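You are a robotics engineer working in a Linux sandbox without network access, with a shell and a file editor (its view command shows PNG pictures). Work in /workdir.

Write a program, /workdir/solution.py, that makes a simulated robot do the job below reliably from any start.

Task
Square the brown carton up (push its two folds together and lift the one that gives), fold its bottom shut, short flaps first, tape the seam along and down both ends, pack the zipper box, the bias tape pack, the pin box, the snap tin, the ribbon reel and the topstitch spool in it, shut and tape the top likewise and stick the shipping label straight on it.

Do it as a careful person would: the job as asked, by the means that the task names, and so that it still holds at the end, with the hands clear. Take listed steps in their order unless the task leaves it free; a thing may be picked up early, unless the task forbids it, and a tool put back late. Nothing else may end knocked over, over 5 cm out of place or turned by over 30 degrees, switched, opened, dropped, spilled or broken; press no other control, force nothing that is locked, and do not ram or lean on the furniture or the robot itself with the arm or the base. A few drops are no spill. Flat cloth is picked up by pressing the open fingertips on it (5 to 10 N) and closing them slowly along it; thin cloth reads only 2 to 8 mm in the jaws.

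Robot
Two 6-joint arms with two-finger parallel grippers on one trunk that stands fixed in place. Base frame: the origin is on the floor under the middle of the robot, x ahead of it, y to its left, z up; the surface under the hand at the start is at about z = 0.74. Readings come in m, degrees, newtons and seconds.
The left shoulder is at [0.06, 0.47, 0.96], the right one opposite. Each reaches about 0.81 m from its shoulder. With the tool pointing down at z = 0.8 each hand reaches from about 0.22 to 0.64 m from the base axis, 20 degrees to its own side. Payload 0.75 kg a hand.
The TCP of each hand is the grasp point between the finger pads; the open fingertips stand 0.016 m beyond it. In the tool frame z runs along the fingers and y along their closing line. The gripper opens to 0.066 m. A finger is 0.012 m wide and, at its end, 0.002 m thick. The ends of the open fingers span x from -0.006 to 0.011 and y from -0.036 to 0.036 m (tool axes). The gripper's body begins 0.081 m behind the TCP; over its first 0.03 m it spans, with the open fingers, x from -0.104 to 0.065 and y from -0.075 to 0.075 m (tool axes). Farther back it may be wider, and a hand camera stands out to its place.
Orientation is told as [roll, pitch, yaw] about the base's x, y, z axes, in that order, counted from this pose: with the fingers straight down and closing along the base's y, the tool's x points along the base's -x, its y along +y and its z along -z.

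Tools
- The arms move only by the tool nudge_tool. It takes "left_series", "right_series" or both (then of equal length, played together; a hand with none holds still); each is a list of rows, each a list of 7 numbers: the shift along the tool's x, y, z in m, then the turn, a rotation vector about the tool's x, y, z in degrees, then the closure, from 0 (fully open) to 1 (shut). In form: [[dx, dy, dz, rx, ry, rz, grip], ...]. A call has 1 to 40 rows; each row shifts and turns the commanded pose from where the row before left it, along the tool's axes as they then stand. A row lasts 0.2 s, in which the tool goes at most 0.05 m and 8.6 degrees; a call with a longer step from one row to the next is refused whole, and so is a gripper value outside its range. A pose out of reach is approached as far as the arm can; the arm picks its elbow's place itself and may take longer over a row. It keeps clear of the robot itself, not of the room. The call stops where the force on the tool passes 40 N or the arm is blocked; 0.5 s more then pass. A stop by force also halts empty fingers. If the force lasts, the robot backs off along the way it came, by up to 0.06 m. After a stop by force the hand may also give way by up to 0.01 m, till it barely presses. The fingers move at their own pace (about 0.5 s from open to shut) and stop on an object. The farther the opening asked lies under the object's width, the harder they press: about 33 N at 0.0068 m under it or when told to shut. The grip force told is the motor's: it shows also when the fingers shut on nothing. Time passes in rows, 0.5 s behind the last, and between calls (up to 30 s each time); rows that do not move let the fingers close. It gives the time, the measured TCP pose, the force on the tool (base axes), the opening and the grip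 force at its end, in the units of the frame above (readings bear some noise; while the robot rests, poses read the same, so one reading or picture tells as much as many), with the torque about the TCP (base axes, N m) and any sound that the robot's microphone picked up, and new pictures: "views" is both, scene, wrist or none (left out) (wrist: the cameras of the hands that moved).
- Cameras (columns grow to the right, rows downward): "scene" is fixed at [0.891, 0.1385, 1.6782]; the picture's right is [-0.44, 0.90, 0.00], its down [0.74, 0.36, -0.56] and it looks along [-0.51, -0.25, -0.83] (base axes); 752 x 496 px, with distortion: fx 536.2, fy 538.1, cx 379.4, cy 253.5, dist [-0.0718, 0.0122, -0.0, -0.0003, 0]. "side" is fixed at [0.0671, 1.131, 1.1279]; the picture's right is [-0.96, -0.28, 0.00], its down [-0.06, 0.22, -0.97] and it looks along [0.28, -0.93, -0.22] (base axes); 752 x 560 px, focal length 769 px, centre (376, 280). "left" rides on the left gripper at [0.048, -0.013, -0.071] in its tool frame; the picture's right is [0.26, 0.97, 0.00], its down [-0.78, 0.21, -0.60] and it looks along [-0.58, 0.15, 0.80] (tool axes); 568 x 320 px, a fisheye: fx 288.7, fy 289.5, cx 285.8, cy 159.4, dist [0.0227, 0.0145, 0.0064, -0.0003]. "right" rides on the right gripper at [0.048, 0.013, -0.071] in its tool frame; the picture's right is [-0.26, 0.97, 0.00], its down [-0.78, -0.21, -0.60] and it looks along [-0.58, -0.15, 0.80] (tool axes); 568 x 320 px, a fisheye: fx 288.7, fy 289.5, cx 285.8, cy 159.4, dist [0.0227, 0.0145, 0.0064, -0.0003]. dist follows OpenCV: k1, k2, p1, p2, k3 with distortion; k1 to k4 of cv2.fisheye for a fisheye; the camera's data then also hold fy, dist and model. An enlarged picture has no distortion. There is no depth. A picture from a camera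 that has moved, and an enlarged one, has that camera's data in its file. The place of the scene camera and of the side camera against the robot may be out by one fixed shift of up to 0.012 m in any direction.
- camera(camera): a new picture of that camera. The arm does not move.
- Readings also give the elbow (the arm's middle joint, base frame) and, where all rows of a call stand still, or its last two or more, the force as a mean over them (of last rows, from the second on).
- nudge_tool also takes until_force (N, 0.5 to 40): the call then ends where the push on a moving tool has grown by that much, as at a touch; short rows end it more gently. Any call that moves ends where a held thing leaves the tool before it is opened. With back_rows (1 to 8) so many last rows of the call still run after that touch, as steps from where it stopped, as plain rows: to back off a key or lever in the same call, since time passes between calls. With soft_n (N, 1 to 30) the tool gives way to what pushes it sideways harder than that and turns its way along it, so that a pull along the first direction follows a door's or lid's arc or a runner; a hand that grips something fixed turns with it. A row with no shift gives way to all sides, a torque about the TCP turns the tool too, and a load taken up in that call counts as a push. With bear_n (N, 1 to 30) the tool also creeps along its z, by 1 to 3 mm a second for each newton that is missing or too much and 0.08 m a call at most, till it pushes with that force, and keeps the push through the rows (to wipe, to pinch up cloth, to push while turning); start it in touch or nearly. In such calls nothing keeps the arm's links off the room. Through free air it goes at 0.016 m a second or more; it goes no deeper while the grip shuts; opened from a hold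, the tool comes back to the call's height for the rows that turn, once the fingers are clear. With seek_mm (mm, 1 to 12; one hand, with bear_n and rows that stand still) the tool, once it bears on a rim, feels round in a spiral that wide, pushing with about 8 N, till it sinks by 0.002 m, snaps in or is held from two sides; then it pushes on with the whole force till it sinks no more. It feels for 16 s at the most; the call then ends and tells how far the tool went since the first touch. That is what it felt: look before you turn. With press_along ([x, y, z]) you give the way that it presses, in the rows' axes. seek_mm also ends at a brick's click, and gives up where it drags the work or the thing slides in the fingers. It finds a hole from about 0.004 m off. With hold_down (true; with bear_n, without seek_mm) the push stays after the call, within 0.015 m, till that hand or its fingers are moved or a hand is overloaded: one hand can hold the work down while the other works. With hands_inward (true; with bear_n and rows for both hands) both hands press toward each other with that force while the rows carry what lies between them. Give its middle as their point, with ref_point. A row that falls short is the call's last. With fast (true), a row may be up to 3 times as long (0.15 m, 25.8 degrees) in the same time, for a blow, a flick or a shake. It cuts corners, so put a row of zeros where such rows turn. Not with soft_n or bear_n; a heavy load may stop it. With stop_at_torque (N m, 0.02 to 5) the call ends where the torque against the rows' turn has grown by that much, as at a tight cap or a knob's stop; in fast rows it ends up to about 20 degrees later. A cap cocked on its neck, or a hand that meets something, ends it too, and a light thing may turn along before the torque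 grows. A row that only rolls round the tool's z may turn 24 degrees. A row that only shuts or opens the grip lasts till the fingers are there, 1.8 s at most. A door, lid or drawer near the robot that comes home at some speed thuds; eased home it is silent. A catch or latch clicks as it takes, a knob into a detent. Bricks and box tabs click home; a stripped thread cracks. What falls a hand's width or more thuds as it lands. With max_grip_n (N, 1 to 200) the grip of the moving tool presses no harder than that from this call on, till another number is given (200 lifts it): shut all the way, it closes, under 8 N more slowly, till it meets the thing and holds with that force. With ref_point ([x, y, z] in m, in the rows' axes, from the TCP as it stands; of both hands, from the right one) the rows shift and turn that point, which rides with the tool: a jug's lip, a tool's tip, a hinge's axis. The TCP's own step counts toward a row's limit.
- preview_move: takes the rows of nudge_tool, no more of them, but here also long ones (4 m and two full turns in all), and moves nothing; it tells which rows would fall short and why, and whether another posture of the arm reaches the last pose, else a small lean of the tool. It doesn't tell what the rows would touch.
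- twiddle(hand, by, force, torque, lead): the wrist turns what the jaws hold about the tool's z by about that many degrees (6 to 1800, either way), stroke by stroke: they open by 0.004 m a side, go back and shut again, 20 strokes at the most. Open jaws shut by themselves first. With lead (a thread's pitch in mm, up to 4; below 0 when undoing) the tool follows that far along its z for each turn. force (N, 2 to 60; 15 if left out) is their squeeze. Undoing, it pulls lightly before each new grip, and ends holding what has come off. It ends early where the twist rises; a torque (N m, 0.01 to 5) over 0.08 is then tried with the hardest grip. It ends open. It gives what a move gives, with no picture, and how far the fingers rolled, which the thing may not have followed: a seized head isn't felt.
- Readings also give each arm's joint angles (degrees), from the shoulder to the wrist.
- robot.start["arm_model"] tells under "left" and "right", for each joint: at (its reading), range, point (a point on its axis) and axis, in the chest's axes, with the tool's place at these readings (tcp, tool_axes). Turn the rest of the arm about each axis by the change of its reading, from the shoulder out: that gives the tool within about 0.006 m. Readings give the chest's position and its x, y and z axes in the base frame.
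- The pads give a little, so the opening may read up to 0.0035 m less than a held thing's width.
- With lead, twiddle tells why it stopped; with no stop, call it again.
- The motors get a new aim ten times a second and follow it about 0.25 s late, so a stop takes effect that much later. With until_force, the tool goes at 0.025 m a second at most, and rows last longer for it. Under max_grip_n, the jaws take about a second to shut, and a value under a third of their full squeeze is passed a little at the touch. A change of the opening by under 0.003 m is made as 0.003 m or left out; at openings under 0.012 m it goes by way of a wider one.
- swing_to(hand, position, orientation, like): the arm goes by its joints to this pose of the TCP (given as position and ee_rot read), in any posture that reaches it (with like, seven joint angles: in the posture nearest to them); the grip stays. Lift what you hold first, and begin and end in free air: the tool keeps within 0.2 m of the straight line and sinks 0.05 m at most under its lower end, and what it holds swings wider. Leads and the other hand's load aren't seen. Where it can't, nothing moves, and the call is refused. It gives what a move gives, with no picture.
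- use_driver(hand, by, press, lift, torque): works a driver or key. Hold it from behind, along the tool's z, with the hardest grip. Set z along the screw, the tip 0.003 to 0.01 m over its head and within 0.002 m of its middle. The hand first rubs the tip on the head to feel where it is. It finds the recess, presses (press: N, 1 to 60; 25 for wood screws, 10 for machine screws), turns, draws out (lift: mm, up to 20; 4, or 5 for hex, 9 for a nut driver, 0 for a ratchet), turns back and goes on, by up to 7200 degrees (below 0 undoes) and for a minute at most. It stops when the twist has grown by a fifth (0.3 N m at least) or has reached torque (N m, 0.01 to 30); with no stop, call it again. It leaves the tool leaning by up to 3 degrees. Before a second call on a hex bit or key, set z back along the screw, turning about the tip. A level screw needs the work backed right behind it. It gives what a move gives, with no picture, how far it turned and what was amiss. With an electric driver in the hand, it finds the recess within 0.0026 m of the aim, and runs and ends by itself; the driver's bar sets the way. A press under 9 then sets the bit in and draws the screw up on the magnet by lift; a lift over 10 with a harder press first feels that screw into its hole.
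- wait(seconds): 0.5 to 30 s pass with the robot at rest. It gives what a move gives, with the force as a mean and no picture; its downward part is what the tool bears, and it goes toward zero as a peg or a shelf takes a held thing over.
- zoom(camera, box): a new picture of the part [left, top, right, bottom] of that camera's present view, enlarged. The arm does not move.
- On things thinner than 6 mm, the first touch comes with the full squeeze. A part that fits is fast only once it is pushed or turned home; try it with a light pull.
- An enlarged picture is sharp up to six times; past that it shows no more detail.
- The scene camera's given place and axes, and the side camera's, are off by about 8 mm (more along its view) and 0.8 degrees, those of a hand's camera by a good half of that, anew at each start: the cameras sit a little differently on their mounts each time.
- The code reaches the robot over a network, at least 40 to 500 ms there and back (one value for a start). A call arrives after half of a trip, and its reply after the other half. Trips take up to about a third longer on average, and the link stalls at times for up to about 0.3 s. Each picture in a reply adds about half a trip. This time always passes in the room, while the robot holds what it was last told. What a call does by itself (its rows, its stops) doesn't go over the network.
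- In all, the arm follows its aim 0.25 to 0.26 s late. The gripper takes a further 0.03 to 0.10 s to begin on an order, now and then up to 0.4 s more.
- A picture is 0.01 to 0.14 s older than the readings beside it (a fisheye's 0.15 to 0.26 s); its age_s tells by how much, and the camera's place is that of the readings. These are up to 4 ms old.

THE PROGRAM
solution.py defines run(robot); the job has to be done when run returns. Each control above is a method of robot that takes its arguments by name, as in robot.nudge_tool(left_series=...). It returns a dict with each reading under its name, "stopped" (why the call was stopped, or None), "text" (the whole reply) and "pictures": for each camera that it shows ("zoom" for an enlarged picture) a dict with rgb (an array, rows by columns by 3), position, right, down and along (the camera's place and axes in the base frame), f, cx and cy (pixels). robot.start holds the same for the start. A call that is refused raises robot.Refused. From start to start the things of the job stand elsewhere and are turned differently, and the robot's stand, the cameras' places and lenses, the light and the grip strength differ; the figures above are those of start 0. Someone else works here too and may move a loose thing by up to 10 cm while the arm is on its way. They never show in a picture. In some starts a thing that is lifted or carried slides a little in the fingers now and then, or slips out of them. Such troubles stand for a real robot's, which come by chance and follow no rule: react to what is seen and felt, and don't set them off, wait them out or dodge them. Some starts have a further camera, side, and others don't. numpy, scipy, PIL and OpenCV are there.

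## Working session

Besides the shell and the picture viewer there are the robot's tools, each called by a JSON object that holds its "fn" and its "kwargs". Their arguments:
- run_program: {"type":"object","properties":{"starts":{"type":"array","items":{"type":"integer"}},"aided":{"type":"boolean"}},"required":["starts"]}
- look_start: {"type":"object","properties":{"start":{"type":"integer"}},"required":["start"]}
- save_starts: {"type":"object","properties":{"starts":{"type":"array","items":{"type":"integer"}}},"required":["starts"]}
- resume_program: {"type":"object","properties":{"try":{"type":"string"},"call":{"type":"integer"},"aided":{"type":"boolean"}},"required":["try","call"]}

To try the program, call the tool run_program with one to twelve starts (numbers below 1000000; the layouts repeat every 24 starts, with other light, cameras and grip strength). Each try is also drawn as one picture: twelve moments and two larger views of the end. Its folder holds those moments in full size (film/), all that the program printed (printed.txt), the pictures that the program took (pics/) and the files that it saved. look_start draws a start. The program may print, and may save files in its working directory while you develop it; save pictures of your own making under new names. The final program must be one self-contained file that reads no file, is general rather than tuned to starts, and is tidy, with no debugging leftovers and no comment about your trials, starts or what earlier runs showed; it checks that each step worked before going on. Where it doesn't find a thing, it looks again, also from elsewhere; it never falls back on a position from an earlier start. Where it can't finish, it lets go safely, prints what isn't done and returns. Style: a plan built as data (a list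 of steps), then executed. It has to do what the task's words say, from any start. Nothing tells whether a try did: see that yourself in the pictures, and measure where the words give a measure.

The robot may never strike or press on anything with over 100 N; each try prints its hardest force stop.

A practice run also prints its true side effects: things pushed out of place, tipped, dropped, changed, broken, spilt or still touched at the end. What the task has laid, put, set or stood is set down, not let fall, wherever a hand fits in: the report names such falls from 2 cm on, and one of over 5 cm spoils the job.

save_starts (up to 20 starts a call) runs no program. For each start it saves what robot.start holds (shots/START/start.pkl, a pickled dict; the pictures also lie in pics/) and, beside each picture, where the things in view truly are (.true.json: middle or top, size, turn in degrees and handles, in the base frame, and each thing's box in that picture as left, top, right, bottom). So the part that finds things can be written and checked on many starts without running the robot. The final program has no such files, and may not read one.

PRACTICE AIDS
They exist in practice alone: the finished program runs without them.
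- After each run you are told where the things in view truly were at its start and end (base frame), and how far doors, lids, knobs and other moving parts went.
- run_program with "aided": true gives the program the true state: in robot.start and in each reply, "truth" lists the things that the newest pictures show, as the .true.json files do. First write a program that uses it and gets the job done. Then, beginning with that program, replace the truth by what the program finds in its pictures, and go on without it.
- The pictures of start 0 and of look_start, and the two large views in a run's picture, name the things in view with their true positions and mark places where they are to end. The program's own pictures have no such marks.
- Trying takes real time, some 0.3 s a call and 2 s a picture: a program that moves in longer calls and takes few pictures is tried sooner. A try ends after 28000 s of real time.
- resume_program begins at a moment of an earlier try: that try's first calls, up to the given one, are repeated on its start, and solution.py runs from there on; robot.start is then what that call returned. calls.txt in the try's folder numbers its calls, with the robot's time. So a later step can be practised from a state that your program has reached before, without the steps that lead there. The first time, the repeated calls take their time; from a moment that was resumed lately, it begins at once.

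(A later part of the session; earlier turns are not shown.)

```bash
cd /workdir && ls dev && cat dev/dryall.sh && wc -l dev/*.py
```

```text
L
__pycache__
core.py
data.py
dbg.py
dry.py
dryall.sh
ed.py
eyes.py
geom.py
harness.py
job.py
job_v1.py
lib.py
loader.py
mont.py
pk.py
replay.py
servo_fit.py
sight.py
st
t_cal.py
t_dims.py
t_finger.py
t_finger2.py
t_flap.py
t_poses.py
t_reg.py
t_reg2.py
t_roller.py
t_run.py
t_survey.py
viz.py
vt.py
x_crease.py
x_flip.py
x_gun.py
x_gunback.py
x_long.py
x_pack.py
x_short.py
x_tape.py
x_tipup.py
x_yaw.py
cd /workdir; seq 0 23 | xargs -P2 -I{} sh -c 'python3 dev/dry.py {} > /tmp/dry{}.txt 2>&1'
python3 - <<'P'
import re,collections
D=collections.defaultdict(dict)
for k in range(24):
    for l in open(f'/tmp/dry{k}.txt'):
        l=l.strip()
        if l.startswith('near'):
            w=re.match(r'near (\[.*?\])',l).group(1)
            for key,v in re.findall(r'(\S+)=(-?\d+)@',l):
                if int(v)<(12 if key=='hands' else 1): D[w+key][k]=min(int(v),D[w+key].get(k,99))
        elif l.startswith('short'):
            a,v=l.rsplit(' ',1)
            if int(v)>5: D[a][k]=int(v)
        elif l.startswith(('core.Setback','DRY')) or 'Error' in l: D[l[:24]][k]=l[24:90]
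        elif l.startswith('goal'): D['goal'][k]=' '.join(l.split('from')[0].replace('0.74','').replace('[','').replace(']','').replace('room','').split()[1:])
for key,v in D.items(): print(key,' '.join(f'{k}:{x}' for k,x in list(v.items())[:24 if key=='goal' else 6]),len(v))
P
   301 dev/core.py
    22 dev/data.py
    60 dev/dbg.py
    69 dev/dry.py
     9 dev/ed.py
   246 dev/eyes.py
    29 dev/geom.py
   136 dev/harness.py
   893 dev/job.py
   295 dev/job_v1.py
   109 dev/lib.py
     4 dev/loader.py
    12 dev/mont.py
    11 dev/pk.py
    26 dev/replay.py
    25 dev/servo_fit.py
   353 dev/sight.py
    35 dev/t_cal.py
    34 dev/t_dims.py
    14 dev/t_finger.py
    25 dev/t_finger2.py
    23 dev/t_flap.py
    25 dev/t_poses.py
    36 dev/t_reg.py
    10 dev/t_reg2.py
    20 dev/t_roller.py
    36 dev/t_run.py
    16 dev/t_survey.py
    43 dev/viz.py
    17 dev/vt.py
    19 dev/x_crease.py
    45 dev/x_flip.py
    56 dev/x_gun.py
    55 dev/x_gunback.py
    35 dev/x_long.py
    58 dev/x_pack.py
    23 dev/x_short.py
    27 dev/x_tape.py
    27 dev/x_tipup.py
    33 dev/x_yaw.py
  3312 total
```

```bash
cd /workdir && cat dev/core.py
```

```text
import re

import numpy as np
from scipy.spatial.transform import Rotation

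# ---------------------------------------------------------------- geometry

X, Y, Z = np.eye(3)
TOOL_DOWN = np.diag([-1.0, 1.0, -1.0])


def vec(*values):
    return np.array(values, float)


def unit(v):
    return np.asarray(v, float) / np.linalg.norm(v)


def rot(vector):
    """Rotation matrix of a rotation vector in degrees."""
    return Rotation.from_rotvec(np.array(vector, float), degrees=True).as_matrix()


def rotvec(matrix):
    return Rotation.from_matrix(matrix).as_rotvec(degrees=True)


def sind(angle):
    return np.sin(np.radians(angle))


def cosd(angle):
    return np.cos(np.radians(angle))


def wrap(angle, period=360.0):
    return (angle + period / 2) % period - period / 2


def attitude(heading, lean, spin=0.0):
    """Tool axes: fingers lean from straight down toward a heading, then spin about themselves.

    Without spin the jaws close across the heading and the camera is on the lower side."""
    return rot(Z * heading) @ rot(Y * -lean) @ TOOL_DOWN @ rot(Z * spin)


class Frame:
    """A place and a turn about the vertical."""

    def __init__(self, origin, yaw):
        self.origin, self.yaw, self.R = np.array(origin, float), yaw, rot(Z * yaw)

    def __call__(self, x, y, z):
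        return self.origin + self.R @ vec(x, y, z)

    def local(self, points):
        return (points - self.origin) @ self.R

    def toward(self, other, share):
        return Frame(self.origin + (other.origin - self.origin) * share, self.yaw + (other.yaw - self.yaw) * share)

    def gap(self, other):
        return np.linalg.norm((other.origin - self.origin)[:2])

    def clearance(self, size, points):
        """The least distance of points from a box, or a cylinder, that stands here."""
        q = self.local(points) - Z * size[2] / 2
        if size[0] == size[1]:
            out = np.c_[np.hypot(q[:, 0], q[:, 1]) - size[0] / 2, np.abs(q[:, 2]) - size[2] / 2]
        else:
            out = np.abs(q) - np.array(size) / 2
        return (np.linalg.norm(np.maximum(out, 0), axis=1) + np.minimum(out.max(axis=1), 0)).min()


# ---------------------------------------------------------------- arms

SIDES = ('left', 'right')
UPPER_ARM, FOREARM, HAND = vec(0.0595, 0, 0.3), 0.3, 0.2
JOINT_MIN, JOINT_MAX = vec(-170, -104, 6, -174, -104, -174), vec(170, 69, 176, 174, 125, 174)
WRIST_REACH = 0.593
ROW_SHIFT, ROW_TURN, CALL_ROWS = 0.0495, 8.5, 40
OPENING = 0.066
COMPLIANCE = vec(0, 0.52, 1.25, 2.0, 2.0, 3.0)


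class Setback(Exception):
    """A step did not come out as it should."""


def other_wrist(q):
    return q * vec(1, 1, 1, 1, -1, 1) + vec(0, 0, 0, 180, 0, 180)


class Arm:
    """Kinematics of one arm, and a model of how its soft joints trail their command."""

    def __init__(self, side):
        self.side = side
        self.sign = 1.0 if side == 'right' else -1.0
        self.shoulder = vec(0.06, -0.47 * self.sign, 0.96)
        self.way, self.offsets = np.zeros((2, 6))
        self.grip = 0.0
        self.weight, self.weight_at = 0.0, np.zeros(3)

    def read(self, reply):
        turn = Rotation.from_euler('xyz', reply[self.side + '_ee_rot'], degrees=True)
        self.told = (np.array(reply[self.side + '_position']), turn.as_matrix() @ TOOL_DOWN,
                     np.delete(np.array(reply[self.side + '_joint angles'], float), 2))
        self.p, self.R, self.q = self.corrected(*self.told)
        self.width = reply[self.side + '_width']
        self.force = np.array(reply[self.side + '_wrist_force'])

    def corrected(self, p, R, q):
        """Where the tool and the joints truly are at these readings."""
        read, true = self.chain(q), self.chain(q + self.offsets)
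        return p + true[0] - read[0], true[1] @ read[1].T @ R, q + self.offsets

    def chain(self, q):
        """Tool pose, joint axes and points on them."""
        waist = rot(Z * self.sign * q[0])
        upper = waist @ rot(Y * q[1])
        elbow = self.shoulder + upper @ UPPER_ARM
        fore = upper @ rot(Y * q[2]) @ rot(Z * self.sign * q[3])
        wrist = elbow + FOREARM * fore[:, 2]
        R = fore @ rot(Y * q[4]) @ rot(Z * self.sign * q[5])
        axes = np.array([self.sign * Z, waist[:, 1], waist[:, 1], self.sign * fore[:, 2], fore[:, 1],
                         self.sign * R[:, 2]])
        points = np.array([self.shoulder, self.shoulder, elbow, wrist, wrist, wrist])
        return wrist + HAND * R[:, 2], R, axes, points

    def joints(self, p, R, near=None):
        """Joint angles for a pose, in the wrist posture nearest to `near`; None if it is too far off."""
        w = p - HAND * R[:, 2] - self.shoulder
        a, b, d = np.linalg.norm(UPPER_ARM), FOREARM, np.linalg.norm(w)
        if d > a + b - 0.001:
            return None
        bend = np.arccos(np.clip((d * d - a * a - b * b) / (2 * a * b), -1, 1))
        rise = np.arctan2(np.hypot(w[0], w[1]), w[2]) - np.arctan2(b * np.sin(bend), a + b * np.cos(bend))
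        waist, crook = np.arctan2(w[1], w[0]), np.arctan2(UPPER_ARM[0], UPPER_ARM[2])
        M = (rot(Z * np.degrees(waist)) @ rot(Y * np.degrees(rise + bend))).T @ R
        q = np.degrees([self.sign * waist, rise - crook, bend + crook, self.sign * np.arctan2(M[1, 2], M[0, 2]),
                        np.arccos(np.clip(M[2, 2], -1, 1)), self.sign * np.arctan2(M[2, 1], -M[2, 0])])
        if near is None:
            return q
        options = [q, other_wrist(q)]
        return min((near + wrap(option - near) for option in options), key=lambda o: np.abs(o - near).sum())

    def slack(self, p, R):
        """How much farther out the wrist could be at this pose."""
        return WRIST_REACH - np.linalg.norm(p - HAND * R[:, 2] - self.shoulder)

    def reaches(self, p, R):
        q = self.joints(p, R)
        return self.slack(p, R) > 0.004 and (q > JOINT_MIN).all() and (q < JOINT_MAX - 1).all()

    def lag(self, q, way):
        """How far each joint rests from its command after turning the given way: offset and sag less friction."""
        p, R, axes, points = self.chain(q)
        lever = -np.cross(axes, p - 0.11 * R[:, 2] - points)[:, 2]
        burden = -np.cross(axes, p + R @ self.weight_at - points)[:, 2] * self.weight
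        friction = vec(0.22, 0.33 + 1.7 * abs(lever[1]), 0.5, 0.18, 0.28, 0.22)
        return self.offsets + vec(0, 2.4, 1.3, 5.0, 3.0, 0) * lever + COMPLIANCE * burden - way * friction

    def rebase(self):
        """In free air the command follows from the readings."""
        self.goal = (self.p, self.R)
        self.goal_q = self.joints(self.p, self.R, self.q)
        if self.goal_q is None:
            self.goal_q = self.q
        self.aim = self.chain(self.goal_q - self.lag(self.goal_q, self.way))[:2]

    def solve(self, p, R, near=None):
        """Joint angles for a pose; one just out of reach is drawn toward the shoulder."""
        inward = unit(self.shoulder - p + HAND * R[:, 2])
        for self.short in np.arange(0, 0.09, 0.002):
            q = self.joints(p + inward * self.short, R, near)
            if q is not None and q[1] < JOINT_MAX[1] and (near is None or ((q > JOINT_MIN) & (q < JOINT_MAX)).all()):
                return q
        raise Setback(f'the {self.side} arm does not reach {np.round(p, 3)}')

    def command(self, p, R):
        """The pose to ask for, so that the arm comes to the one given."""
        q = self.solve(p, R, self.goal_q)
        self.way = np.clip(self.way + (q - self.goal_q) / 0.15, -1, 1)
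        self.goal, self.goal_q = (p, R), q
        return self.chain(q - self.lag(q, self.way))[:2]


def between(a, b, share):
    return a[0] + (b[0] - a[0]) * share, a[1] @ rot(rotvec(a[1].T @ b[1]) * share)


def together(poses):
    return {side: [pose[side] for pose in poses] for side in poses[0]}


def row_count(a, b, shift, turn):
    return max(1, int(np.ceil(max(np.linalg.norm(b[0] - a[0]) / shift,
                                  np.linalg.norm(rotvec(a[1].T @ b[1])) / turn) - 1e-6)))


class Rig:
    """Moves both hands through waypoints given in the base frame."""

    def __init__(self, robot):
        self.robot = robot
        self.arms = {side: Arm(side) for side in SIDES}
        self.left, self.right = self.arms['left'], self.arms['right']
        self.note(robot.start)
        for arm in self.arms.values():
            arm.rebase()
            arm.sent = arm.aim

    def note(self, reply):
        self.reply = reply
        for arm in self.arms.values():
            arm.read(reply)

    def call(self, name, **arguments):
        return getattr(self.robot, name)(**arguments)

    def move(self, left=None, right=None, **options):
        """Waypoints are (place, axes, closure); None or a missing entry keeps the value before."""
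        paths = {side: path if isinstance(path, list) else [path]
                 for side, path in zip(SIDES, (left, right)) if path is not None}
        for _ in range(6):
            paths = paths and self.follow(paths, **options)

    def follow(self, paths, speed=0.2, spin=38.0, free=SIDES, rest=0, **options):
        """`free` names the hands that end in free air. Returns what is left of the paths if the jaws ran empty."""
        rows, marks = {side: [] for side in paths}, []
        played = next(iter(rows.values()))
        for index in range(max(map(len, paths.values()))):
            starts, ends = {}, {}
            for side, path in paths.items():
                arm = self.arms[side]
                p, R, grip = (*path[min(index, len(path) - 1)], None, None)[:3]
                starts[side], arm.grip = arm.goal, arm.grip if grip is None else float(grip)
                ends[side] = (arm.goal[0] if p is None else p, arm.goal[1] if R is None else R, arm.grip)
            count = max(row_count(starts[side], ends[side], speed * 0.2, spin * 0.2) for side in paths)
            for step in range(1, count + 1):
                self.add_rows(rows, {side: self.arms[side].command(*between(starts[side], ends[side], step / count))
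                                     for side in paths})
            marks.append((len(played), ends))
        for _ in range(rest):
            self.add_rows(rows, {side: self.arms[side].aim for side in paths})
        for first in range(0, len(played), CALL_ROWS):
            series = {side + '_series': rows[side][first:first + CALL_ROWS] for side in paths}
            self.note(self.call('nudge_tool', views='none', **series, **options))
            if stopped := self.reply['stopped']:
                break
        for side in paths:
            arm = self.arms[side]
            if stopped or side in free:
                arm.rebase()
            if stopped:
                arm.aim = arm.told[:2]
            arm.sent = arm.aim
        if stopped and 'left the tool' in stopped:
            done = first + int((re.findall(r'row (\d+)', stopped) or [CALL_ROWS])[0])
            return together([ends for count, ends in marks if count >= done] or [marks[-1][1]])
        if stopped and 'until_force' not in options:
            raise Setback(stopped)
        return None

    def regain(self):
        """Forgets moves that were planned but not made."""
        for arm in self.arms.values():
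            arm.rebase()
            arm.aim = arm.sent

    def swing(self, flipped=(), **poses):
        """Takes hands through free air by their joints; `flipped` names those that end with the wrist bent back."""
        ends = {side: self.arms[side].solve(*pose[:2]) for side, pose in poses.items()}
        ends = {side: wrap(other_wrist(q)) if side in flipped or abs(q[3]) > 135 else q
                for side, q in ends.items()}
        count = int(max(np.abs(q - self.arms[side].goal_q).max() for side, q in ends.items()) / 4) + 1
        paths = {side: [(*self.arms[side].chain(between_joints)[:2], (*poses[side], None)[2])
                        for between_joints in np.linspace(self.arms[side].goal_q, q, count + 1)[1:]]
                 for side, q in ends.items()}
        self.move(**paths, speed=0.24, spin=42, rest=1)

    def add_rows(self, rows, aims):
        starts = {side: self.arms[side].aim for side in aims}
        count = max(row_count(starts[side], aims[side], ROW_SHIFT, ROW_TURN) for side in aims)
        for side, aim in aims.items():
            arm = self.arms[side]
            for step in range(1, count + 1):
                (p, R), arm.aim = arm.aim, between(starts[side], aim, step / count)
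                rows[side].append([*map(float, R.T @ (arm.aim[0] - p)), *map(float, rotvec(R.T @ arm.aim[1])),
                                   arm.grip])

    def settle(self, within=0.002, tries=3, **poses):
        """Corrects hands in free air until they read close to their poses."""
        for _ in range(tries):
            poses = {side: pose for side, pose in poses.items()
                     if np.linalg.norm(self.arms[side].p - pose[0]) > within}
            if not poses:
                return
            self.move(**poses, rest=1)
```

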